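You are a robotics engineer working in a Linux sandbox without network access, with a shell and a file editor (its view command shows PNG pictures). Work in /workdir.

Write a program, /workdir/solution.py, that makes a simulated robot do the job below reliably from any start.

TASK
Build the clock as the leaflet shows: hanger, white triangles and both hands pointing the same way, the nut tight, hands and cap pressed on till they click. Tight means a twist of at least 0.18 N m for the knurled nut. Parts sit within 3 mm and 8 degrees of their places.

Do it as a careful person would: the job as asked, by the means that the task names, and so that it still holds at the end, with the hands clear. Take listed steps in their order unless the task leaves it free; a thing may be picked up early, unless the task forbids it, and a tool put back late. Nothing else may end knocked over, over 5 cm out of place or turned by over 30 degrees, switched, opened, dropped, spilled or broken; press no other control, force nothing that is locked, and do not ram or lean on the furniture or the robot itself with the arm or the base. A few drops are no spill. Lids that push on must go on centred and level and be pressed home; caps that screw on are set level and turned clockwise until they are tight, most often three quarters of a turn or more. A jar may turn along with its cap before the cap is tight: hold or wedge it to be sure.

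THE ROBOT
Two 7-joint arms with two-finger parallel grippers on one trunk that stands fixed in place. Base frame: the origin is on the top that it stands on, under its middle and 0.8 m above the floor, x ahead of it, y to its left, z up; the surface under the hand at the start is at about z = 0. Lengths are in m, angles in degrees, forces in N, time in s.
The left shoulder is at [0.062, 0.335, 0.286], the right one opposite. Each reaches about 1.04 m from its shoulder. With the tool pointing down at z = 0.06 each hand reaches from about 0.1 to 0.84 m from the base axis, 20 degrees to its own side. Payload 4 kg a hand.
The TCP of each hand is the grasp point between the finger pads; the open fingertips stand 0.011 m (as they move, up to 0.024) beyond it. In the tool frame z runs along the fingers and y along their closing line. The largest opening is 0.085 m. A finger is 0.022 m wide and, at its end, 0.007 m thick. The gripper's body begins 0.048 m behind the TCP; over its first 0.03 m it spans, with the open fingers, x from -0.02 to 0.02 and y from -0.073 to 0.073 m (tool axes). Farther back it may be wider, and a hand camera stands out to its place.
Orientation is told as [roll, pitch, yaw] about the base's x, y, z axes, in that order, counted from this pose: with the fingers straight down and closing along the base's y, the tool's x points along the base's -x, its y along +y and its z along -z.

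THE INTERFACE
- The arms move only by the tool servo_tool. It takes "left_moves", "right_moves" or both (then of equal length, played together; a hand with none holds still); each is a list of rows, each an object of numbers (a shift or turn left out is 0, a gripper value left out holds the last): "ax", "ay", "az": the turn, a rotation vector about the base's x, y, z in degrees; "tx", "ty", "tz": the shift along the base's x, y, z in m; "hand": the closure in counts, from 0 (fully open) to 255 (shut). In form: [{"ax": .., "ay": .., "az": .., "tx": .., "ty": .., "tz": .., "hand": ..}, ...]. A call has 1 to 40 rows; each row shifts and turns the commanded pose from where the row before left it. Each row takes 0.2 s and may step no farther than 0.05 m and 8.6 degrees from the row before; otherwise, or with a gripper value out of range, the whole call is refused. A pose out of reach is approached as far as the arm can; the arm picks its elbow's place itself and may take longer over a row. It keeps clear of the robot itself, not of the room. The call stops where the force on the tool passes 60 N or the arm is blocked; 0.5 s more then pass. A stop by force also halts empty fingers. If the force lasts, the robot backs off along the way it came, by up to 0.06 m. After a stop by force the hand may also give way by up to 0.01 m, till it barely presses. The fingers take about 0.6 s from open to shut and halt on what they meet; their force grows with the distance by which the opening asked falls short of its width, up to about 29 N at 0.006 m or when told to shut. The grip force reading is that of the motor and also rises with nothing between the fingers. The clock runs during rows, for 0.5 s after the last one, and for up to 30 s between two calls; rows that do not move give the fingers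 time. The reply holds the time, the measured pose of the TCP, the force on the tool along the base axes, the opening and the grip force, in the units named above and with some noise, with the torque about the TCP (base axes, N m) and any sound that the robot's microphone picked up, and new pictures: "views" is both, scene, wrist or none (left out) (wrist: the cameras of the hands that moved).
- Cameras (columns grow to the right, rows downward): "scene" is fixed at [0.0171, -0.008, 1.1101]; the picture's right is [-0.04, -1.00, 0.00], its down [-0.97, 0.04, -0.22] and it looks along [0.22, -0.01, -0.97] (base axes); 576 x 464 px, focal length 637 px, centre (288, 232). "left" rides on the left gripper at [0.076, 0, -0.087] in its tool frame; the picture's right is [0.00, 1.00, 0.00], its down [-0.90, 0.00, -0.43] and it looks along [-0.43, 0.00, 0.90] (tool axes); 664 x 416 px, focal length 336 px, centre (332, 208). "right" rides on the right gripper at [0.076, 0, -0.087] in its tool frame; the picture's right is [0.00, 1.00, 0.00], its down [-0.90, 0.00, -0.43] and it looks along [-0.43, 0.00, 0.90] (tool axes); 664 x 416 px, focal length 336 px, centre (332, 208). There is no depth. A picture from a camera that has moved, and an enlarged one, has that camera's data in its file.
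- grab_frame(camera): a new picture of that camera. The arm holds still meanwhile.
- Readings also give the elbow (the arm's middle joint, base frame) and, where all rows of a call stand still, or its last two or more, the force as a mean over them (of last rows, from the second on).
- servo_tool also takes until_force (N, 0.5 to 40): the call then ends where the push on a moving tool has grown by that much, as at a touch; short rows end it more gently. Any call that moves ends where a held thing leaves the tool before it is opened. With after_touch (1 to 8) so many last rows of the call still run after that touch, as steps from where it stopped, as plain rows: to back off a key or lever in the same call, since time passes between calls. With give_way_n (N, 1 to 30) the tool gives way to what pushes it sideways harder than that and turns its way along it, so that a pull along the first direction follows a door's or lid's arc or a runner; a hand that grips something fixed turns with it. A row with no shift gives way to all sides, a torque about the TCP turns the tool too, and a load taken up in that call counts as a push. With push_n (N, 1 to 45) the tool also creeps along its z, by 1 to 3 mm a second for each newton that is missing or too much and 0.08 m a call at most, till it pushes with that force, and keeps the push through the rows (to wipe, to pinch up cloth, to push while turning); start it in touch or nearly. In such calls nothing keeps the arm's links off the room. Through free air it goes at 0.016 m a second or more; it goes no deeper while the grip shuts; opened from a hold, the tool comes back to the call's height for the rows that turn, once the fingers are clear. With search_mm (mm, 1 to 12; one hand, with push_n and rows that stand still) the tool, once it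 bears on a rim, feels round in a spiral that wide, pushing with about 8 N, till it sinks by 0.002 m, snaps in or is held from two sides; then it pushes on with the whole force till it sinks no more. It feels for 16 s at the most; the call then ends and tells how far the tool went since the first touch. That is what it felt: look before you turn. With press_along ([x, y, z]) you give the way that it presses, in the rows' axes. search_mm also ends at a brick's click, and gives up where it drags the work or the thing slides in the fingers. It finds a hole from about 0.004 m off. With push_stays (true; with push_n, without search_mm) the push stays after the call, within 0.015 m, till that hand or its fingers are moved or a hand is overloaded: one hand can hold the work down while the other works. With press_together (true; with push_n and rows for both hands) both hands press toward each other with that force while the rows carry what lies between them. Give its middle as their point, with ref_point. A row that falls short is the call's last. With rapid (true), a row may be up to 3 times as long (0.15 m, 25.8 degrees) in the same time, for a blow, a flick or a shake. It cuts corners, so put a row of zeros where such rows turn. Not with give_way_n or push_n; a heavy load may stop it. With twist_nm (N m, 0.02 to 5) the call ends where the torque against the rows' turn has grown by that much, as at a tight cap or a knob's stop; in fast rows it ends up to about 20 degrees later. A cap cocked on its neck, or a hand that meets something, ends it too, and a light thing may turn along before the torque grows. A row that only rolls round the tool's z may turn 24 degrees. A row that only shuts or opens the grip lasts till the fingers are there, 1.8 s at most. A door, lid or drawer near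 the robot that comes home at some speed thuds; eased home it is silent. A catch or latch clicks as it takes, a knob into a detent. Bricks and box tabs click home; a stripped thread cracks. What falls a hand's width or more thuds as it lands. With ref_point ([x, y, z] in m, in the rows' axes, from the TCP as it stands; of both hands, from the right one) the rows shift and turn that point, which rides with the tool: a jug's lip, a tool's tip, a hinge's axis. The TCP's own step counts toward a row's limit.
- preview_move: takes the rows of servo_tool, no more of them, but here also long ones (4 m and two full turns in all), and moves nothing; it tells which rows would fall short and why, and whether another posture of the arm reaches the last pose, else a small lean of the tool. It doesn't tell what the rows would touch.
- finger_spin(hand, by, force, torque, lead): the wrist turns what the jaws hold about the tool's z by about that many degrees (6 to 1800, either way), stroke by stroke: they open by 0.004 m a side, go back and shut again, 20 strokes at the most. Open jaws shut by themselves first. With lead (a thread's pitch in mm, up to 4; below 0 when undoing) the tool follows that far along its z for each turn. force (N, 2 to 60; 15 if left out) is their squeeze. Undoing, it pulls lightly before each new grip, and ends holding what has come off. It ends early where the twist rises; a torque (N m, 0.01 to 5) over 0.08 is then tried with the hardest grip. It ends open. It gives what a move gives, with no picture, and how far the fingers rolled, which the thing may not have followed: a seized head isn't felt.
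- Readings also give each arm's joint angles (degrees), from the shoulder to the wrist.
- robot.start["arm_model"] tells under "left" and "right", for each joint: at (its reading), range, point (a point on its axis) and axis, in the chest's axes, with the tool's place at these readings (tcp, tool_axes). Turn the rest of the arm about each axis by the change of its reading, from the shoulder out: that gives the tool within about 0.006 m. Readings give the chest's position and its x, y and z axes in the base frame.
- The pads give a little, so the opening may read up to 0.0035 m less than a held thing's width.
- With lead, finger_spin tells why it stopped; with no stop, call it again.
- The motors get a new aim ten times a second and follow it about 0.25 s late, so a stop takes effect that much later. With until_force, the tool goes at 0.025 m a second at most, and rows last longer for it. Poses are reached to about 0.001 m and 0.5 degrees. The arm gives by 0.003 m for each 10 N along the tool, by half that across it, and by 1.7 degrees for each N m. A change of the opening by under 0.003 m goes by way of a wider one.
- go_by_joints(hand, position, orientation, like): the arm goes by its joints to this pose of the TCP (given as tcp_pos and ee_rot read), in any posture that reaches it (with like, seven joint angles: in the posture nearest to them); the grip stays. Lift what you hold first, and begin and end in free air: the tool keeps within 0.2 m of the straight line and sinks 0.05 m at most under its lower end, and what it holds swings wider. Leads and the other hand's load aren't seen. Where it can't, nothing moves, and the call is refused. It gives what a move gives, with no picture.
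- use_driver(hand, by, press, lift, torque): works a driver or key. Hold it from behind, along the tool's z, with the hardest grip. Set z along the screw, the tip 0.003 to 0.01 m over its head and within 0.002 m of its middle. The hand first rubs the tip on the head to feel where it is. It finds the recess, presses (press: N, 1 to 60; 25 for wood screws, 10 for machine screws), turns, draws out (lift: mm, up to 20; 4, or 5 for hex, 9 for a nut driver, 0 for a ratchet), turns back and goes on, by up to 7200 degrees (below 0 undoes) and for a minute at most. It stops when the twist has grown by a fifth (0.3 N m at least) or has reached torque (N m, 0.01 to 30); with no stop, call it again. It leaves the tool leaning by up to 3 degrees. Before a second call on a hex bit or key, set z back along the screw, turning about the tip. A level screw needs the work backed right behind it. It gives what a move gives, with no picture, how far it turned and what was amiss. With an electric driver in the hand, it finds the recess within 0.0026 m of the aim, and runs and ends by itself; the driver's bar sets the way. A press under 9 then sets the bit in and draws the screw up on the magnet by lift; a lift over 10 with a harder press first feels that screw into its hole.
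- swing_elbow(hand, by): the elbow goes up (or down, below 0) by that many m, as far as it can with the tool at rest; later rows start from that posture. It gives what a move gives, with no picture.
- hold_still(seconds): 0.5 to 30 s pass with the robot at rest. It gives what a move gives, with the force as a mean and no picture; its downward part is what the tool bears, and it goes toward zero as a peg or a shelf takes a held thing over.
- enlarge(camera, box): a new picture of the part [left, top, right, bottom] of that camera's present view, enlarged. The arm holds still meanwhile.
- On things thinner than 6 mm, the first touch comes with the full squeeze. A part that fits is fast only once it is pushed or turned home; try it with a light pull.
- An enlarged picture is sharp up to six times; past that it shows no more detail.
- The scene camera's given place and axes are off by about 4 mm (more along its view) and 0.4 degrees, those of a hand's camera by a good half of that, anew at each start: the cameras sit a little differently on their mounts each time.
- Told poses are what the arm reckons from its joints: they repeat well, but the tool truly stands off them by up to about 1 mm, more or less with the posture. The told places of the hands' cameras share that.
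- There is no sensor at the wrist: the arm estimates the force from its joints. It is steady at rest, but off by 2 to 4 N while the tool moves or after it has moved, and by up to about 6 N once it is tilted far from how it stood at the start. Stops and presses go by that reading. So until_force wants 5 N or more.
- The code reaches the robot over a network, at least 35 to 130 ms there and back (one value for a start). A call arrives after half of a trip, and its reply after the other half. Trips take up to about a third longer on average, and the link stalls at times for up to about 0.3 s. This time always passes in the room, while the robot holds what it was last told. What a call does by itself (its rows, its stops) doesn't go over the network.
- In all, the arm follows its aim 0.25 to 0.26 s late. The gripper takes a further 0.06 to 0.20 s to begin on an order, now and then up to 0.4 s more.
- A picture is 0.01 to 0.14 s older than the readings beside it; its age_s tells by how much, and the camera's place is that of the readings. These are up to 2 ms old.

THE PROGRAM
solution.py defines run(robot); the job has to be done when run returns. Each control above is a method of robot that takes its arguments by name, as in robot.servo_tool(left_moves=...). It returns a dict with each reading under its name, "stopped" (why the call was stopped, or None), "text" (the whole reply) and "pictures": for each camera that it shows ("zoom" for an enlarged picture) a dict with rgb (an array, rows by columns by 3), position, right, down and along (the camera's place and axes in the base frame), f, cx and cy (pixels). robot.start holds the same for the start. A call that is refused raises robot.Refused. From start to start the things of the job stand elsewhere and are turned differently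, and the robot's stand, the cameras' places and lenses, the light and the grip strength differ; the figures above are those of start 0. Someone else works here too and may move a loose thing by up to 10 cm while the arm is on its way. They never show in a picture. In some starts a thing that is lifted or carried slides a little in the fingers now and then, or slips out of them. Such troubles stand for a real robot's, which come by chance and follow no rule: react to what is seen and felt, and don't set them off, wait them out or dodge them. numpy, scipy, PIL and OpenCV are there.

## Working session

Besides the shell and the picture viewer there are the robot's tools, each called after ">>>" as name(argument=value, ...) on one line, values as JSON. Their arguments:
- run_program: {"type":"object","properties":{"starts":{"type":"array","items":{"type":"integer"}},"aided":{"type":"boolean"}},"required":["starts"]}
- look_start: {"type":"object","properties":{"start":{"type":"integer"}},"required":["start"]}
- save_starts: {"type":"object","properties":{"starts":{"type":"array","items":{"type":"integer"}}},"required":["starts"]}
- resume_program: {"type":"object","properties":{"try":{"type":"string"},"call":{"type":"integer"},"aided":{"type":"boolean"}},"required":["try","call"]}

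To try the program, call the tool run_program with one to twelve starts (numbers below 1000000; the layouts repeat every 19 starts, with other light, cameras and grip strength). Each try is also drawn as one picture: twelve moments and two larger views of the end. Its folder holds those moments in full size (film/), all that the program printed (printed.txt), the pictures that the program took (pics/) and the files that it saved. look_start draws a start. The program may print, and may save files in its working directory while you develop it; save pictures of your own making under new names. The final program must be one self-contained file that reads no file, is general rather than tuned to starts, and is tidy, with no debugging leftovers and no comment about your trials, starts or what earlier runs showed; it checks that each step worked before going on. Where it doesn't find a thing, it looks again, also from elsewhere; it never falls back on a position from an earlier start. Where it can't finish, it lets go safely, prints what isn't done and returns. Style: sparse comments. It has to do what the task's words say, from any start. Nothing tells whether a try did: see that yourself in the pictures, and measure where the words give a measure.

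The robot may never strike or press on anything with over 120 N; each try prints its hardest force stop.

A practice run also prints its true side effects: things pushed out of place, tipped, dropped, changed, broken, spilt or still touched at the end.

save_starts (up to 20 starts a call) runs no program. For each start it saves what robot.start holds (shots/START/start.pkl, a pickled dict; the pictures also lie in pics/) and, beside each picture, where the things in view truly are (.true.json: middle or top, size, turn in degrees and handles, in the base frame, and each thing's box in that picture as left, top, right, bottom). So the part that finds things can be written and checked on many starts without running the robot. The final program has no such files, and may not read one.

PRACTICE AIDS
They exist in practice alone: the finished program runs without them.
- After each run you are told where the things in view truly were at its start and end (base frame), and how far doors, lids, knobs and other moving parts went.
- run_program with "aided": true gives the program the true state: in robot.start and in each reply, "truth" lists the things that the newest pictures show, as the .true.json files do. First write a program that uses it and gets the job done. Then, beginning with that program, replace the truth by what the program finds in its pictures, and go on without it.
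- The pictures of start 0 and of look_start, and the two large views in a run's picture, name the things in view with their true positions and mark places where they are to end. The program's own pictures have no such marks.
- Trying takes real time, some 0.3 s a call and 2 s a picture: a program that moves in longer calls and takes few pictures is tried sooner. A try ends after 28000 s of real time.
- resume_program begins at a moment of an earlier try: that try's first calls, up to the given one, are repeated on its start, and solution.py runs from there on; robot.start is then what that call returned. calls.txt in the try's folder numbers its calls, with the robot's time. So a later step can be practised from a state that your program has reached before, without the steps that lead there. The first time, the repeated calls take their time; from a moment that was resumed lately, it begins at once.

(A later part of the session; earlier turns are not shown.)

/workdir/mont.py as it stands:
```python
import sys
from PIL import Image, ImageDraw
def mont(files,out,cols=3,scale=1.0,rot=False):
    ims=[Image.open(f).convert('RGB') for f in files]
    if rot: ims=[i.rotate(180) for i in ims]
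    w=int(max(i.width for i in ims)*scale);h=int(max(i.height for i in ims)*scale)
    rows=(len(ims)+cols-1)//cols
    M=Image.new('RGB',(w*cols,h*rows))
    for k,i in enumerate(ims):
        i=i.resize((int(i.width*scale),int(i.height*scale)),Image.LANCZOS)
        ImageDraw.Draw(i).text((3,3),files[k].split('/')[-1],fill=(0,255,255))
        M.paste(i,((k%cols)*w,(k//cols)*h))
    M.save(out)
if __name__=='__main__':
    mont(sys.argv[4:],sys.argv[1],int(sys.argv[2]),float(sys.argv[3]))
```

```bash
cd /workdir; cut -c1-230 runs/013_start6/printed.txt | grep -v -E "travel|TRUE hour stud .*0.025\]" | sed 's/the force on the tool changed by as much.*//' | head -64
```

```text
stud r t 294.9 p [ 0.2485 -0.1206  0.0396] rot [0.4, 0.1, 0.1] F [ 0.4 -1.4 -0.3] T [0.29, 0.09, 0.01] gap 0.0134 g 20.6
  creep [-0.2089 -0.679  -0.2733] [0.2, 0.0, 0.0]
  creep [ 0.4911  0.021  -0.1733] [0.3, -0.1, 0.0]
  creep [-0.3089 -0.179  -0.3733] [0.3, -0.1, 0.0]
STOPPED servo_tool stopped in row 3 (right hand): 
down r t 303.5 p [ 0.2769 -0.0111  0.0898] rot [0.3, 0.0, 0.0] F [-0.2  0.2  0.9] T [0.14, -0.05, 0.01] gap 0.0134 g 20.8
   TRUE hour stud [0.278, -0.011, 0.067] -137.0 0 [0.059, 0.075]
push r t 305.2 p [ 0.2761 -0.0109  0.0885] rot [0.3, -0.2, 0.0] F [-2.3 -1.7 11.7] T [0.02, 0.03, 0.04] gap 0.0134 g 20.5
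{'name': 'hour stud', 'centre': [0.278, -0.012, 0.067], 'size': [0.014, 0.014, 0.016], 'yaw': -136.0, 'tilt': 0, 'foot_top_z': [0.059, 0.075]}
stud r t 314.4 p [0.2682 0.1301 0.0347] rot [-0.1, 0.1, -0.1] F [-1.1  0.2 -1.2] T [0.18, -0.14, 0.12] gap 0.0134 g 21.0
  creep [-0.4467  0.3136 -5.6733] [-0.1, 0.1, -0.1]
  creep [ 0.7533 -0.1864 -5.2733] [-0.1, 0.1, -0.1]
  creep [-0.5467  0.0136 -5.5733] [-0.1, 0.1, -0.1]
STOPPED servo_tool stopped in row 3 (right hand): 
down r t 323.7 p [0.3354 0.0801 0.0893] rot [-0.1, 0.1, -0.1] F [-1.3  0.7  1.6] T [0.13, -0.17, 0.1] gap 0.0134 g 20.6
   TRUE hour stud [0.336, 0.08, 0.072] 97.0 0 [0.064, 0.079]
   TRUE hour stud [0.278, -0.011, 0.068] -136.0 1 [0.06, 0.076]
push r t 325.4 p [0.3354 0.0802 0.0882] rot [0.2, 0.0, -0.1] F [-2.2  0.4 10.8] T [0.02, -0.03, 0.07] gap 0.0134 g 20.6
{'name': 'hour stud', 'centre': [0.336, 0.08, 0.073], 'size': [0.014, 0.014, 0.016], 'yaw': 99.0, 'tilt': 0, 'foot_top_z': [0.065, 0.081]}
{'name': 'hour stud', 'centre': [0.278, -0.012, 0.067], 'size': [0.014, 0.014, 0.016], 'yaw': -136.0, 'tilt': 0, 'foot_top_z': [0.059, 0.075]}
stud r t 342.5 p [ 0.3518 -0.1248  0.0347] rot [-0.1, 0.1, 79.9] F [-0.7 -5.   0. ] T [0.32, -0.02, 0.14] gap 0.0141 g 20.3
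  creep [-0.2533 -0.8136 -5.0733] [-0.1, 0.1, -0.3]
  creep [-0.0533  0.3864 -5.3733] [-0.1, 0.1, -0.3]
  creep [-0.2533  0.3864 -5.6733] [-0.1, 0.1, -0.3]
STOPPED servo_tool stopped in row 3 (right hand): 
down r t 356.7 p [ 0.3396 -0.0989  0.089 ] rot [-0.1, 0.1, -0.3] F [-0.3  0.5  0.4] T [0.07, 0.01, 0.07] gap 0.0134 g 20.2
   TRUE hour stud [0.344, -0.099, 0.072] -67.0 1 [0.064, 0.08]
   TRUE hour stud [0.332, 0.085, 0.074] 102.0 1 [0.066, 0.082]
   TRUE hour stud [0.279, -0.009, 0.067] -134.0 1 [0.059, 0.075]
push r t 358.4 p [ 0.3398 -0.0991  0.0877] rot [0.0, -0.2, -0.3] F [-0.7 -0.4 11.7] T [-0.05, -0.08, 0.01] gap 0.0134 g 21.0
{'name': 'hour stud', 'centre': [0.344, -0.099, 0.073], 'size': [0.014, 0.014, 0.016], 'yaw': -68.0, 'tilt': 0, 'foot_top_z': [0.065, 0.08]}
{'name': 'hour stud', 'centre': [0.332, 0.085, 0.073], 'size': [0.014, 0.014, 0.016], 'yaw': 103.0, 'tilt': 0, 'foot_top_z': [0.065, 0.081]}
{'name': 'hour stud', 'centre': [0.279, -0.009, 0.067], 'size': [0.014, 0.014, 0.016], 'yaw': -134.0, 'tilt': 0, 'foot_top_z': [0.059, 0.075]}
hour hand r t 369.7 p [ 0.1447 -0.0516  0.0239] rot [-0.1, 0.1, 9.1] F [-1.1  1.7  6.8] T [0.13, -0.11, 0.04] gap 0.0147 g 20.8
   TRUE hour hand [0.149, -0.056, 0.152] 100.0 0 [0.147, 0.157]
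  creep [ 0.3     0.2    -4.6733] [-0.4, 0.3, -179.5]
  creep [-0.5    -0.2    -4.5733] [-0.4, 0.3, -179.4]
  creep [ 0.8    -0.2    -4.4733] [-0.4, 0.4, -179.4]
   TRUE hour hand [0.352, -0.01, 0.108] -89.0 0 [0.103, 0.112]
STOPPED servo_tool stopped in row 2 (right hand): 
down r t 381.0 p [ 0.3359 -0.0101  0.1261] rot [-0.4, 0.4, -179.4] F [-0.4 -0.8  0.9] T [0.16, 0.06, 0.14] gap 0.0154 g 20.5
   TRUE hour hand [0.352, -0.01, 0.107] -89.0 2 [0.102, 0.112]
   TEXT ['the right tool went since the first touch: [-0.0006, 0.0002, -0.0015]']
search r t 398.3 p [ 0.3352 -0.0096  0.1243] rot [-0.6, 0.9, 179.8] F [ 0.7 -1.4  9.3] T [0.11, -0.19, 0.0] gap 0.0147 g 20.7
   TRUE hour hand [0.351, -0.009, 0.105] -89.0 6 [0.098, 0.112]
   TRUE hour hand [0.346, -0.023, 0.072] 50.0 90 [0.063, 0.08]
   TEXT ['right hand out of reach, approached as far as the arm can: row 19 (row 19: the arm would meet the other arm; short by 0.015 m and 8.0 degrees)']
   TEXT ['right hand out of reach, approached as far as the arm can: row 1 (row 1: the arm would meet the other arm; short by 0.031 m and 0.0 degrees)']
   TEXT ['right hand out of reach, approached as far as the arm can: row 1 (row 1: the arm would meet the other arm; short by 0.029 m and 0.0 degrees)']
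   TEXT ['right hand out of reach, approached as far as the arm can: row 1 (row 1: the arm would meet the other arm; short by 0.03 m and 0.0 degrees)']
   TEXT ['right hand out of reach, approached as far as the arm can: row 1 (row 1: the arm would meet the other arm; short by 0.03 m and 0.0 degrees)']
minute hand r t 412.1 p [0.1594 0.2036 0.1514] rot [0.5, -0.3, -44.0] F [-0.4 -0.3  0.1] T [0.18, 0.03, 0.03] gap 0.0 g 16.2
   TRUE minute hand [0.146, 0.201, 0.005] -125.0 0 [0.0, 0.01]
  creep [ 23.4     -8.3    125.7267] [0.3, -0.6, -9.2]
  creep [  6.1     -2.     125.2267] [0.3, -0.6, -9.3]
  creep [  1.2     -0.2    125.2267] [0.3, -0.5, -9.2]
   TRUE minute hand [0.146, 0.201, 0.005] -125.0 0 [0.0, 0.01]
down r t 422.8 p [ 0.3359 -0.0106  0.2189] rot [0.3, -0.4, -9.2] F [-1.  -0.7  0.2] T [0.2, -0.14, 0.14] gap 0.0 g 16.2
   TRUE minute hand [0.146, 0.201, 0.005] -125.0 0 [0.0, 0.01]
search r t 435.5 p [ 0.336  -0.0101  0.1396] rot [0.3, -0.5, -9.2] F [-1.  -0.2 -0.6] T [0.14, 0.01, -0.05] gap 0.0 g 16.4
   TRUE minute hand [0.146, 0.201, 0.005] -125.0 0 [0.0, 0.01]
   TRUE minute hand [0.146, 0.201, 0.005] -125.0 0 [0.0, 0.01]
centre cap r t 451.1 p [ 0.3768 -0.2131  0.0361] rot [0.1, 0.1, 90.1] F [ 0.7  0.2 -0.1] T [0.16, -0.05, 0.08] gap 0.0 g 17.4
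  creep [-0.2     0.2     1.3267] [0.1, 0.0, -0.1]
```

```bash
cd /workdir
ls runs/013_start6/pics/*.png | wc -l; python3 mont.py v/a.png 5 0.55 $(ls runs/013_start6/pics/*.png | tail -n 38 | sed -n '1,5p;16,23p;31,32p')
```

```text
39
```

View /workdir/v/a.png

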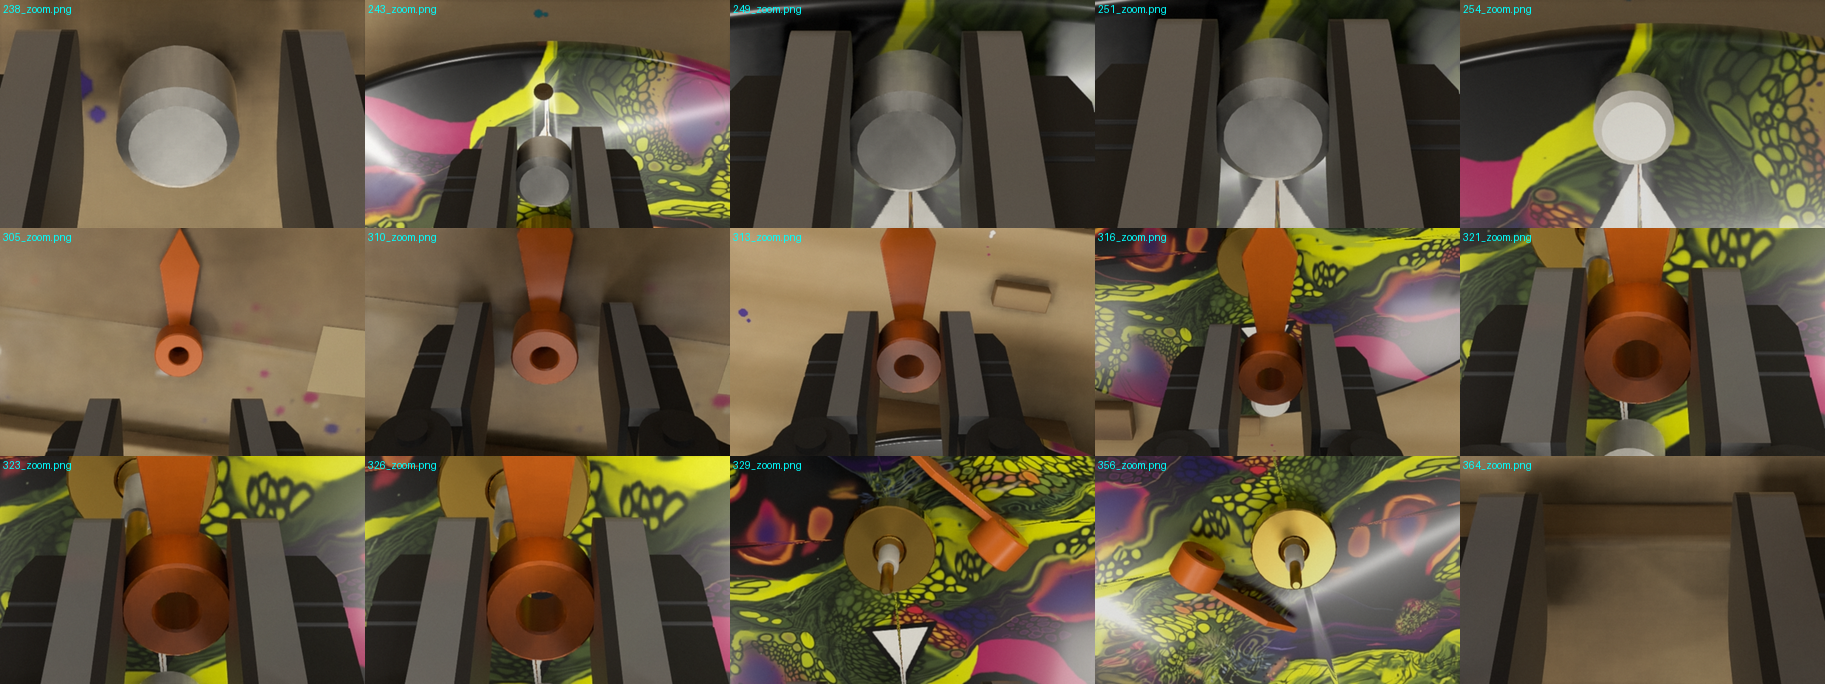

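```bash
cd /workdir; ls; cat dev.py; cat solution.py; cat tl.py; cat mont.py
```

```text
__pycache__
dev.py
mont.py
pics
runs
shots
solution.py
start0
tl.py
v
import numpy as np, pickle, math
from scipy.spatial.transform import Rotation as Rot
np.set_printoptions(precision=4,suppress=True,linewidth=150)
R0=np.diag([-1.,1,-1])
def rpy(r,p,y): return Rot.from_euler('xyz',[r,p,y],degrees=True).as_matrix()@R0
def torpy(R): return Rot.from_matrix(R@R0).as_euler('xyz',degrees=True)
def ext(g): return float(np.interp(g,[0,.015,.022,.035,.045,.065,.085],[.0235,.0239,.0237,.0227,.0213,.0172,.0105]))
def cnt(g): return int(np.clip(round(np.interp(g,[0,.0045,.0154,.0221,.032,.0451,.0653,.0851],[253,240,210,190,160,120,60,0])),0,255))
class B:
    def __init__(s,robot):
        s.r=robot; s.st=dict(robot.start); s.truth=robot.start.get('truth'); s.cmd={}
        for h in ('left','right'): s.sync(h)
    def sync(s,h): s.cmd[h]=(s.p(h),s.R(h))
    def call(s,name,**k):
        r=getattr(s.r,name)(**k)
        s.st.update({a:b for a,b in r.items()}); s.last=r
        if r.get('stopped'): print('STOPPED',name,r['stopped'][:250])
        extra=[l for l in r['text'].split('\n') if not l.startswith(('clock','left_','right_','chest','left joints','right joints','taken','stopped')) and 'times; it has' not in l]
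        if extra: print('   TEXT',extra)
        if r.get('truth'): s.truth=r['truth']
        return r
    def p(s,h): return np.array(s.st[h+'_tcp_pos'])
    def R(s,h): return rpy(*s.st[h+'_ee_rot'])
    def q(s,h): return np.array(s.st[h+'_joint angles'])
    def F(s,h): return np.array(s.st[h+'_ft_force'])
    def rows(s,h,p,R=None,step=0.04,ang=8,n=None,hand=None):
        p0,Rc=s.cmd[h]
        R=Rc if R is None else R
        d=np.array(p)-p0
        w=Rot.from_matrix(R@Rc.T).as_rotvec(degrees=True)
        n=n or max(1,math.ceil(np.linalg.norm(d)/step),math.ceil(np.linalg.norm(w)/ang))
        row=dict(zip(['tx','ty','tz','ax','ay','az'],map(float,np.r_[d,w]/n)))
        if hand is not None: row['hand']=hand
        s.cmd[h]=(np.array(p,float),R)
        return [dict(row) for _ in range(n)]
    def move(s,h,p,R=None,step=0.04,hand=None,**k):
        rows=s.rows(h,p,R,step,hand=hand)
        for i in range(0,len(rows),40):
            r=s.call('servo_tool',**{h+'_moves':rows[i:i+40]},**k)
            if r.get('stopped'):
                c=s.cmd[h][0].copy(); c[2]=s.p(h)[2]; s.cmd[h]=(c,s.cmd[h][1]); break
        return r
    def both(s,pl,pr,Rl=None,Rr=None,step=0.04,**k):
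        n=1
        for h,p,R in (('left',pl,Rl),('right',pr,Rr)):
            c=s.cmd[h]; n=max(n,len(s.rows(h,p,R,step))); s.cmd[h]=c
        return s.call('servo_tool',left_moves=s.rows('left',pl,Rl,n=n),right_moves=s.rows('right',pr,Rr,n=n),**k)
    def rel(s,h,d,**k): return s.move(h,s.cmd[h][0]+d,**k)
    def creep(s,h,p,n=3,dz=0.003,show=False):
        p=np.array(p,float)
        s.move(h,p+[0,0,n*dz])
        for i in range(n-1,-1,-1):
            e=p-s.p(h); e[2]=0
            s.move(h,np.r_[s.cmd[h][0][:2]+e[:2]*0.8,p[2]+i*dz])
            if show: print('  creep',(s.p(h)-p-[0,0,i*dz])*1000,s.st[h+'_ee_rot'])
    def grip(s,h,c,n=1):
        return s.call('servo_tool',**{h+'_moves':[{'hand':c}]*n})
    def show(s,h,t=''):
        print(t,h[0],'t',s.st['clock'],'p',s.p(h),'rot',s.st[h+'_ee_rot'],'F',s.F(h),'T',s.st[h+'_wrist_torque'],'gap',s.st[h+'_finger_gap'],'g',s.st[h+'_grasp_force'])
    def pic(s,c): return s.call('grab_frame',camera=c)['pictures'][c]
    def zoom(s,c,box): return s.call('enlarge',camera=c,box=[float(b) for b in box])['pictures']['zoom']
    def cam(s,h):
        if h=='scene': return s.r.start['pictures']['scene'] if 'scene' in s.r.start.get('pictures',{}) else s.pic('scene')
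        R=s.R(h); a=np.array([-.4305,0,.9026])
        return dict(position=s.p(h)+R@[.076,0,-.087],right=R@[0,1,0],down=R@[-a[2],0,a[0]],along=R@a,f=335.7,cx=332,cy=208)
    def at(s,h,P,z=4):
        c=s.cam(h); u=proj(c,P); W,H=2*c['cx'],2*c['cy']; w,hh=W/2/z,H/2/z
        u=np.clip(u,[w,hh],[W-w,H-hh])
        return s.zoom(h,[u[0]-w,u[1]-hh,u[0]+w,u[1]+hh])
    def find(s,name): return [t for t in s.truth if t['name']==name]
    def tell(s,name):
        for t in s.find(name): print('   TRUE',name,t['centre'],t.get('yaw'),t.get('tilt'),t.get('foot_top_z'))
def proj(c,P):
    d=np.asarray(P)-c['position']; z=d@c['along']
    return np.stack([c['cx']+c['f']*(d@c['right'])/z,c['cy']+c['f']*(d@c['down'])/z],-1)
class Kin:
    def __init__(s,m,chest):
        s.at=np.array(m['at']); s.pt=np.array(m['point'])+chest; a=np.array(m['axis']); s.ax=a/np.linalg.norm(a,axis=1)[:,None]
        s.tcp=np.array(m['tcp'])+chest; s.R=Rot.from_matrix(np.array(m['tool_axes']).T).as_matrix(); s.rng=np.array(m['range'])
    def fk(s,q):
        R=np.eye(3);t=np.zeros(3);P=[];A=[]
        Rs=Rot.from_rotvec(s.ax*np.radians(q-s.at)[:,None]).as_matrix()
        for i in range(7):
            P.append(R@s.pt[i]+t);A.append(R@s.ax[i])
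            t=t+R@(s.pt[i]-Rs[i]@s.pt[i]);R=R@Rs[i]
        return R@s.tcp+t,R@s.R,np.array(P),np.array(A)
    def step(s,q,p,R,it=3):
        for _ in range(it):
            p0,R0_,P,A=s.fk(q)
            J=np.r_[np.cross(A,p0-P).T,A.T*.3]
            e=np.r_[p-p0,Rot.from_matrix(R@R0_.T).as_rotvec()*.3]
            q=q+np.degrees(J.T@np.linalg.solve(J@J.T+1e-4*np.eye(6),e))
        return q
def travel(b,h,p,R,hand=None,model=None):
    k=b.kin[h]; p0,Rc=b.cmd[h]; p=np.array(p,float)
    w=Rot.from_matrix(R@Rc.T).as_rotvec(); n=np.linalg.norm(w)
    best=None
    for ww in ([w,w-2*np.pi*w/n] if n>.3 else [w]):
        q=b.q(h)
        for t in np.linspace(0,1,15)[1:]: q=k.step(q,p0+(p-p0)*t,Rot.from_rotvec(ww*t).as_matrix()@Rc)
        if best is None or abs(q[6])<abs(best[1][6]): best=(ww,q)
    ww=np.degrees(best[0]); m=max(1,math.ceil(np.linalg.norm(ww)/8),math.ceil(np.linalg.norm(p-p0)/.04))
    row=dict(zip(['tx','ty','tz','ax','ay','az'],map(float,np.r_[p-p0,ww]/m)))
    if hand is not None: row['hand']=hand
    for i in range(0,m,40): b.call('servo_tool',**{h+'_moves':[row]*min(40,m-i)})
    b.cmd[h]=(p,R); print('travel',h,best[1].round(),b.q(h))
def setup(robot):
    b=B(robot); import pickle
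    m=robot.start.get('arm_model') or pickle.load(open('/workdir/shots/6/start.pkl','rb'))['arm_model']
    b.kin={h:Kin(m[h],np.array(robot.start['chest position']) if 'chest position' in robot.start else np.array([0,0,.2857])) for h in m}
    return b
import sys,os,time
sys.path.insert(0,'/workdir')
from dev import *
def run(robot):
    b=setup(robot)
    M=np.array([0.335,-0.01,0]); y=np.array([0,1,0]); z=np.array([0,0,1])
    h='right'
    b.grip(h,cnt(.04)); b.rel(h,[0,0,.1])
    b.call('go_by_joints',hand=h,position=[.3,-.1,.2],orientation=[0,0,0],like=[30,20,0,110,0,50,120]); b.sync(h)
    e=ext(.014)
    a=np.radians(1); Rz=np.array([[np.cos(a),-np.sin(a),0],[np.sin(a),np.cos(a),0],[0,0,1]])
    for S,H,off,mode in (([.249,-.121],[-.0585,0,0],0,'touch'),([.269,.13],[0,.089,0],.0012,'touch'),([.351,-.126],[0,-.089,0],.002,'search')):
        H=np.array([.3357,-.01,0])+Rz@H
        yaw=0 if S[0]<.3 else 80
        travel(b,h,S+[.15],rpy(0,0,yaw),hand=cnt(.024))
        if S[0]>.3: b.move(h,[.351,-.134,.09]); b.move(h,[.351,-.134,.016+e])
        b.creep(h,S+[.016+e],dz=.001); b.at(h,S+[.02],6)
        b.grip(h,255); b.show(h,'stud')
        if S[0]>.3: b.rel(h,[0,-.01,0.002])
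        b.rel(h,[0,0,.11])
        travel(b,h,H+[0,0,.1+e],rpy(0,0,0)); b.at(h,H+[0,0,.08],3)
        b.creep(h,H+[off,0,.075+e],show=True)
        b.move(h,b.cmd[h][0]*[1,1,0]+[0,0,.06+e],step=.005,until_force=6); b.show(h,'down'); b.at(h,H+[0,0,.07],6); b.tell('hour stud')
        if b.p(h)[2]>.069+e:
            b.call('servo_tool',right_moves=[{}]*2,push_n=12,search_mm=3); b.show(h,'search'); b.at(h,H+[0,0,.07],6)
        else:
            b.call('servo_tool',right_moves=[{}]*5,push_n=12); b.show(h,'push'); b.at(h,H+[0,0,.07],6)
        b.sync(h); b.grip(h,cnt(.024)); b.rel(h,[0,0,.08]); b.at(h,H+[0,0,.07],6)
        for t in b.find('hour stud'):
            if t['centre'][2]>.05: print(t)
    for name,P,yaw,d,L,top in (('hour hand',[.129,-.055],99,.015,.046,.089),('minute hand',[.146,.201],-125,.015,.068,.103)):
        u=np.array([-np.sin(np.radians(yaw)),np.cos(np.radians(yaw)),0]); hub=np.r_[P,0]-u*(L/2-d/2)
        ty=(yaw+90+180)%360-180
        if ty>90 or ty<-90: ty=ty-180*np.sign(ty); fl=180
        else: fl=0
        travel(b,h,hub+[0.03,0,.2],rpy(0,0,ty),hand=cnt(.026)); b.move(h,hub+[0,0,.08]); b.at(h,hub,3)
        b.creep(h,hub+[0,0,.002+e]); b.at(h,hub+[0,0,.005],3); b.grip(h,255); b.show(h,name); b.rel(h,[0.02,0,.15]); b.at(h,b.p(h)+[0,0,-e],3); b.tell(name)
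        travel(b,h,M+[0,0,.13+e],rpy(0,0,fl)); b.at(h,M+[0,0,.12],3)
        b.creep(h,M+[0,0,.107+e],show=True); b.at(h,M+[0,0,.107],5); b.tell(name)
        b.move(h,b.cmd[h][0]*[1,1,0]+[0,0,.07+e],step=.005,until_force=6); b.show(h,'down'); b.at(h,b.p(h)+[0,0,-e],5); b.tell(name)
        b.call('servo_tool',right_moves=[{}]*2,push_n=20,search_mm=3); b.show(h,'search'); b.at(h,b.p(h)+[0,0,-e],5); b.tell(name)
        b.sync(h); b.grip(h,cnt(.026)); b.rel(h,[0,0,.06]); b.at(h,M+[0,0,.09],4); b.tell(name); b.rel(h,[0,0,.04])
    name='centre cap'; P=[.377,-.213]
    travel(b,h,P+[.15],rpy(0,0,-90+180),hand=cnt(.022)); b.creep(h,P+[.0115+e]); b.at(h,P+[.015],6); b.grip(h,255); b.show(h,name); b.rel(h,[0,0,.13]); b.at(h,b.p(h)+[0,0,-e],6)
    travel(b,h,M+[0,0,.13+e],rpy(0,0,0)); b.at(h,M+[0,0,.12],3)
    b.creep(h,M+[0,0,.108+e],show=True); b.at(h,M+[0,0,.107],5); b.tell(name)
    b.move(h,b.cmd[h][0]*[1,1,0]+[0,0,.09+e],step=.005,until_force=6); b.show(h,'down'); b.at(h,b.p(h)+[0,0,-e],5); b.tell(name)
    b.call('servo_tool',right_moves=[{}]*2,push_n=20,search_mm=3); b.show(h,'search'); b.at(h,b.p(h)+[0,0,-e],5); b.tell(name)
    b.sync(h); b.grip(h,cnt(.026)); b.rel(h,[0,0,.06]); b.at(h,M+[0,0,.09],4); b.tell(name); b.tell('minute hand'); b.tell('hour hand')
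import json,numpy as np,cv2
from PIL import Image
np.set_printoptions(precision=4,suppress=True,linewidth=150)
def load(path):
    path=path.replace('.png','').replace('.json','')
    c={k:(np.array(v) if isinstance(v,list) else v) for k,v in json.load(open(path+'.json')).items()}
    c['rgb']=np.array(Image.open(path+'.png').convert('RGB'))
    return c
def proj(c,P):
    d=np.asarray(P)-c['position']; z=d@c['along']
    return np.stack([c['cx']+c['f']*(d@c['right'])/z,c['cy']+c['f']*(d@c['down'])/z],-1)
def ray(c,u,v):
    d=c['along']+(u-c['cx'])/c['f']*c['right']+(v-c['cy'])/c['f']*c['down']; return d/np.linalg.norm(d)
def onz(c,u,v,z):
    d=ray(c,u,v); return c['position']+d*(z-c['position'][2])/d[2]
def rect(c,o,ex,ey,half,res,grid=0.005):
    n=int(2*half[0]/res);m=int(2*half[1]/res)
    a=(np.arange(n)+.5)*res-half[0];b=(np.arange(m)+.5)*res-half[1]
    P=np.array(o)+a[None,:,None]*np.array(ex)+b[:,None,None]*np.array(ey)
    uv=proj(c,P).astype(np.float32)-0.5
    im=cv2.remap(c['rgb'],uv[...,0],uv[...,1],cv2.INTER_LINEAR)
    if grid:
        ov=im.copy()
        for k in range(-40,41):
            x=int((k*grid+half[0])/res);y=int((k*grid+half[1])/res)
            col=(0,255,255) if k==0 else (0,0,255)
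            cv2.line(ov,(x,0),(x,m),col);cv2.line(ov,(0,y),(n,y),col)
        im=cv2.addWeighted(im,.7,ov,.3,0)
    return im
def save(ims,out,cols=3):
    h=max(i.shape[0] for i in ims);w=max(i.shape[1] for i in ims)
    cols=min(cols,len(ims));rows=(len(ims)+cols-1)//cols
    M=np.zeros((rows*h,cols*w,3),np.uint8)
    for k,i in enumerate(ims):
        if i.ndim==2: i=np.dstack([i]*3)
        M[(k//cols)*h:(k//cols)*h+i.shape[0],(k%cols)*w:(k%cols)*w+i.shape[1]]=i
    Image.fromarray(M).save(out)
import sys
from PIL import Image, ImageDraw
def mont(files,out,cols=3,scale=1.0,rot=False):
    ims=[Image.open(f).convert('RGB') for f in files]
    if rot: ims=[i.rotate(180) for i in ims]
    w=int(max(i.width for i in ims)*scale);h=int(max(i.height for i in ims)*scale)
    rows=(len(ims)+cols-1)//cols
    M=Image.new('RGB',(w*cols,h*rows))
    for k,i in enumerate(ims):
        i=i.resize((int(i.width*scale),int(i.height*scale)),Image.LANCZOS)
        ImageDraw.Draw(i).text((3,3),files[k].split('/')[-1],fill=(0,255,255))
        M.paste(i,((k%cols)*w,(k//cols)*h))
    M.save(out)
if __name__=='__main__':
    mont(sys.argv[4:],sys.argv[1],int(sys.argv[2]),float(sys.argv[3]))
```

View /workdir/start0/pics/000_scene.png

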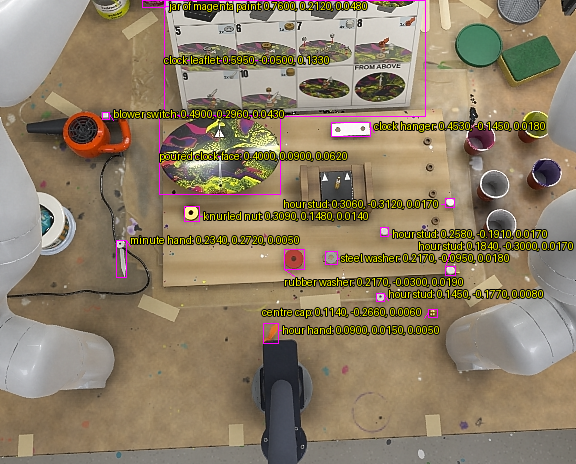

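```bash
cd /workdir; ls runs; tail -30 runs/011_start6/calls.txt; cat runs/011_start6/printed.txt | tail -40; cat runs/012_start6/printed.txt | tail -40
```

```text
002_start6
003_start6
004_start6
005_start6
006_start6
007_start6
008_start6
009_start6
010_start6
011_start6
012_start6
013_start6
128 141.6 s servo_tool
129 141.7 s enlarge
130 142.7 s servo_tool
131 146.6 s servo_tool
132 147.6 s servo_tool
133 151.3 s servo_tool
134 151.3 s enlarge
135 152.5 s servo_tool
136 157.6 s servo_tool
137 158.6 s servo_tool
138 162.3 s servo_tool
139 162.4 s enlarge
140 163.4 s servo_tool
141 167.6 s servo_tool
142 168.5 s servo_tool
143 173.8 s servo_tool
144 173.8 s enlarge
145 175.0 s servo_tool
146 179.4 s servo_tool
147 180.4 s servo_tool
148 185.1 s servo_tool
149 185.2 s enlarge
150 186.2 s servo_tool
151 190.6 s servo_tool
152 191.8 s servo_tool
153 195.6 s servo_tool
154 195.7 s enlarge
155 196.7 s servo_tool
156 201.9 s servo_tool
157 203.1 s servo_tool
   TRUE knurled nut [0.182, -0.11, 0.123] 158.0 1 [0.119, 0.128]
travel right [ 37.  27. -17. 104.  10.  50. 122.] [ 37.7  26.9 -16.2 104.    9.6  50.5 121.4]
  creep [ 0.5     0.2    -0.2923] [-0.2, 0.0, -0.3]
  creep [-0.1    -0.2     0.4077] [-0.2, 0.0, -0.3]
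  creep [ 0.1     0.2    -0.6923] [-0.2, 0.0, -0.3]
STOPPED servo_tool stopped in row 5 (right hand): the force on the tool changed by as much as was asked; the commanded pose now lies on the row's line, as far along as the tool got
down r t 138.8 p [ 0.3347 -0.0095  0.0983] rot [-0.1, 0.0, -0.3] F [-0.2 -0.1  0.3] T [0.13, -0.02, 0.0] gap 0.0237 g 20.6
   TRUE knurled nut [0.335, -0.01, 0.078] 158.0 0 [0.074, 0.083]
STOPPED servo_tool stopped in row 4 (right hand): the torque grew by the amount asked; the commanded pose is now the measured one
turned r t 141.6 p [ 0.3349 -0.0094  0.0981] rot [-0.1, 0.0, -72.0] F [-0.6  0.4  0. ] T [0.04, -0.06, 0.06] gap 0.0237 g 20.9
[ 53.6  31.1   6.2 108.3  -5.   40.9  63.5]
   TRUE knurled nut [0.335, -0.01, 0.078] 86.0 0 [0.074, 0.083]
   TRUE poured clock face [0.335, -0.01, 0.062] -92.0 0 [0.059, 0.065]
   TEXT ['right hand out of reach, approached as far as the arm can: row 9 (row 9: joint 6, 7 at its end (1 is at the shoulder); short by 0.001 m and 11.0 degrees)']
regrip r t 147.6 p [ 0.3345 -0.0099  0.0985] rot [0.0, 0.1, 115.4] F [-0.6  0.   0. ] T [0.13, -0.02, 0.14] gap 0.0243 g 9.9
turned r t 151.3 p [ 0.3341 -0.0097  0.0977] rot [0.0, 0.2, -126.6] F [ 1.   0.3 -0.7] T [0.14, 0.19, 0.08] gap 0.0237 g 8.9
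[ 76.6  35.3  39.9 109.7 -31.1  46.   33.8]
   TRUE knurled nut [0.334, -0.01, 0.078] -149.0 1 [0.073, 0.083]
   TRUE poured clock face [0.335, -0.011, 0.063] -92.0 1 [0.058, 0.067]
regrip r t 158.6 p [ 0.3344 -0.01    0.0966] rot [0.0, 0.1, 115.4] F [-0.2 -0.9 -0.6] T [0.27, 0.0, 0.1] gap 0.0253 g 12.9
turned r t 162.3 p [ 0.3342 -0.0097  0.0956] rot [-0.3, 0.2, -126.6] F [ 0.3 -1.5  0.4] T [0.32, 0.07, -0.01] gap 0.0237 g 9.2
[ 76.2  35.5  39.7 109.7 -31.5  46.   34.2]
   TRUE knurled nut [0.334, -0.01, 0.077] -14.0 0 [0.072, 0.081]
   TRUE poured clock face [0.335, -0.01, 0.062] -92.0 0 [0.059, 0.066]
regrip r t 168.5 p [ 0.3342 -0.0097  0.0959] rot [-0.1, -0.1, 115.1] F [-0.3 -0.1 -0.7] T [0.2, -0.14, -0.01] gap 0.0253 g 12.4
turned r t 173.8 p [ 0.3344 -0.0099  0.0951] rot [0.1, 0.2, -126.8] F [ 1.2 -0.1 -1.1] T [0.14, 0.06, 0.09] gap 0.0237 g 9.1
[ 76.1  35.4  39.2 109.8 -30.9  45.4  33.4]
   TRUE knurled nut [0.334, -0.01, 0.076] 121.0 1 [0.072, 0.081]
   TRUE poured clock face [0.335, -0.011, 0.062] -94.0 1 [0.058, 0.067]
regrip r t 180.4 p [ 0.3346 -0.0098  0.0953] rot [0.0, 0.0, 115.3] F [-0.3 -0.2 -0.2] T [0.14, -0.1, -0.01] gap 0.0253 g 12.6
turned r t 185.1 p [ 0.3345 -0.0103  0.094 ] rot [-0.2, 0.3, -126.7] F [ 1.1  0.1 -0.7] T [0.15, 0.14, 0.0] gap 0.0237 g 9.1
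[ 75.8  35.4  39.1 109.9 -31.3  45.4  34. ]
   TRUE knurled nut [0.334, -0.01, 0.075] -104.0 0 [0.071, 0.08]
   TRUE poured clock face [0.335, -0.011, 0.062] -94.0 0 [0.059, 0.065]
regrip r t 191.8 p [ 0.3337 -0.0096  0.0939] rot [-0.4, 0.0, 115.3] F [ 0.3  0.5 -0.5] T [0.08, 0.03, 0.08] gap 0.0253 g 12.6
turned r t 195.6 p [ 0.3344 -0.0094  0.0921] rot [0.0, 0.0, -127.0] F [ 0.3 -0.8  0.1] T [0.23, -0.21, 0.0] gap 0.0237 g 8.5
[ 75.5  35.7  38.4 109.7 -30.7  45.3  33. ]
   TRUE knurled nut [0.334, -0.01, 0.074] 31.0 1 [0.07, 0.079]
   TRUE poured clock face [0.335, -0.01, 0.062] -94.0 0 [0.059, 0.066]
regrip r t 203.1 p [ 0.3343 -0.01    0.093 ] rot [-0.1, 0.1, 115.0] F [-0.7  0.5  0.4] T [0.12, -0.19, 0.1] gap 0.0253 g 12.3
STOPPED finger_spin the twist at the wrist rose to the torque asked for
   TEXT ['fingers rolled: 311.0', 'strokes: 4']
spin r t 267.0 p [ 0.3339 -0.0093  0.0904] rot [0.0, 0.2, -20.1] F [-0.7 -0.9 -0.4] T [0.22, -0.16, 0.07] gap 0.0381 g 0.1
   TRUE knurled nut [0.335, -0.01, 0.071] 139.0 0 [0.066, 0.075]
   TRUE poured clock face [0.336, -0.01, 0.062] 93.0 0 [0.059, 0.065]
   TRUE clock movement [0.335, -0.01, 0.07] -91.0 0 [0.037, 0.103]
right_joint angles: [12.2, 48.3, -60.1, 107.3, 50.8, 56.4, 64.3]; right_elbow: [0.365, -0.273, 0.5702]; chest position: [0.0001, 0.0002, 0.2856]; chest axes: [[1.0, 0.0, 0.0], [0.0, 1.0, 0.0], [0.0, 0.0, 1.0]]; fingers rolled: 311.0; strokes: 4; stopped: the twist at the wrist rose to the torque asked for
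regrip r t 269.6 p [ 0.3339 -0.0093  0.0904] rot [0.0, 0.2, -20.1] F [-0.6 -0.6 -0.2] T [0.27, -0.18, 0.16] gap 0.024 g 21.0
turn r t 271.0 p [ 0.3338 -0.0092  0.0904] rot [0.0, 0.2, -21.9] F [-0.5 -0.9 -0.1] T [0.4, -0.05, 0.14] gap 0.024 g 20.5
   TRUE knurled nut [0.335, -0.01, 0.071] 138.0 0 [0.066, 0.075]
   TRUE poured clock face [0.336, -0.01, 0.062] 93.0 0 [0.059, 0.065]
   TRUE clock movement [0.335, -0.01, 0.07] -91.0 0 [0.037, 0.103]
turn r t 272.5 p [ 0.3338 -0.0092  0.0904] rot [0.0, 0.2, -24.0] F [ 1.  -0.8 -0.5] T [0.26, 0.17, 0.3] gap 0.0243 g 20.8
   TRUE knurled nut [0.335, -0.01, 0.071] 138.0 0 [0.066, 0.075]
   TRUE poured clock face [0.336, -0.01, 0.062] 92.0 0 [0.059, 0.065]
   TRUE clock movement [0.335, -0.01, 0.07] -91.0 0 [0.037, 0.103]
turn r t 274.0 p [ 0.3337 -0.0091  0.0903] rot [0.0, 0.2, -26.0] F [-0.1 -0.3 -0.2] T [0.35, 0.07, 0.17] gap 0.0243 g 20.9
   TRUE knurled nut [0.335, -0.01, 0.071] 137.0 0 [0.066, 0.075]
   TRUE poured clock face [0.336, -0.01, 0.062] 92.0 0 [0.059, 0.065]
   TRUE clock movement [0.335, -0.01, 0.07] -91.0 0 [0.037, 0.103]
turn r t 275.5 p [ 0.3337 -0.0091  0.0903] rot [0.1, 0.3, -28.0] F [-1.2  1.7  0. ] T [0.2, 0.11, 0.27] gap 0.025 g 20.9
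   TRUE knurled nut [0.335, -0.01, 0.071] 137.0 0 [0.066, 0.075]
   TRUE poured clock face [0.336, -0.01, 0.062] 92.0 0 [0.059, 0.065]
   TRUE clock movement [0.335, -0.01, 0.07] -91.0 0 [0.037, 0.103]
turn r t 277.0 p [ 0.334  -0.0092  0.0903] rot [0.1, 0.3, -29.9] F [ 0.3 -0.1  0.1] T [0.19, 0.1, 0.15] gap 0.025 g 20.8
   TRUE knurled nut [0.335, -0.01, 0.071] 136.0 0 [0.066, 0.075]
   TRUE poured clock face [0.336, -0.01, 0.062] 92.0 0 [0.059, 0.065]
   TRUE clock movement [0.335, -0.01, 0.07] -91.0 0 [0.037, 0.103]
turn r t 278.4 p [ 0.3339 -0.0091  0.0903] rot [0.1, 0.3, -31.9] F [-0.3 -0.7  0.2] T [0.36, 0.09, 0.32] gap 0.025 g 21.1
   TRUE knurled nut [0.335, -0.01, 0.071] 136.0 0 [0.066, 0.075]
   TRUE poured clock face [0.336, -0.01, 0.062] 92.0 0 [0.059, 0.065]
   TRUE clock movement [0.335, -0.01, 0.07] -91.0 0 [0.037, 0.103]
turn r t 280.0 p [ 0.334  -0.0091  0.0903] rot [0.1, 0.3, -34.0] F [ 0.6 -0.6 -0.1] T [0.15, 0.18, 0.17] gap 0.0253 g 20.2
   TRUE knurled nut [0.335, -0.01, 0.071] 136.0 0 [0.066, 0.075]
   TRUE poured clock face [0.336, -0.01, 0.062] 92.0 0 [0.059, 0.065]
   TRUE clock movement [0.335, -0.01, 0.07] -91.0 0 [0.037, 0.103]
turn r t 281.4 p [ 0.3341 -0.0092  0.0902] rot [0.1, 0.3, -35.9] F [ 0.7 -1.3 -0.4] T [0.15, -0.02, 0.24] gap 0.0253 g 21.1
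   TRUE knurled nut [0.335, -0.01, 0.071] 135.0 0 [0.066, 0.075]
   TRUE poured clock face [0.336, -0.01, 0.062] 91.0 0 [0.059, 0.065]
   TRUE clock movement [0.335, -0.01, 0.07] -91.0 0 [0.037, 0.103]
```

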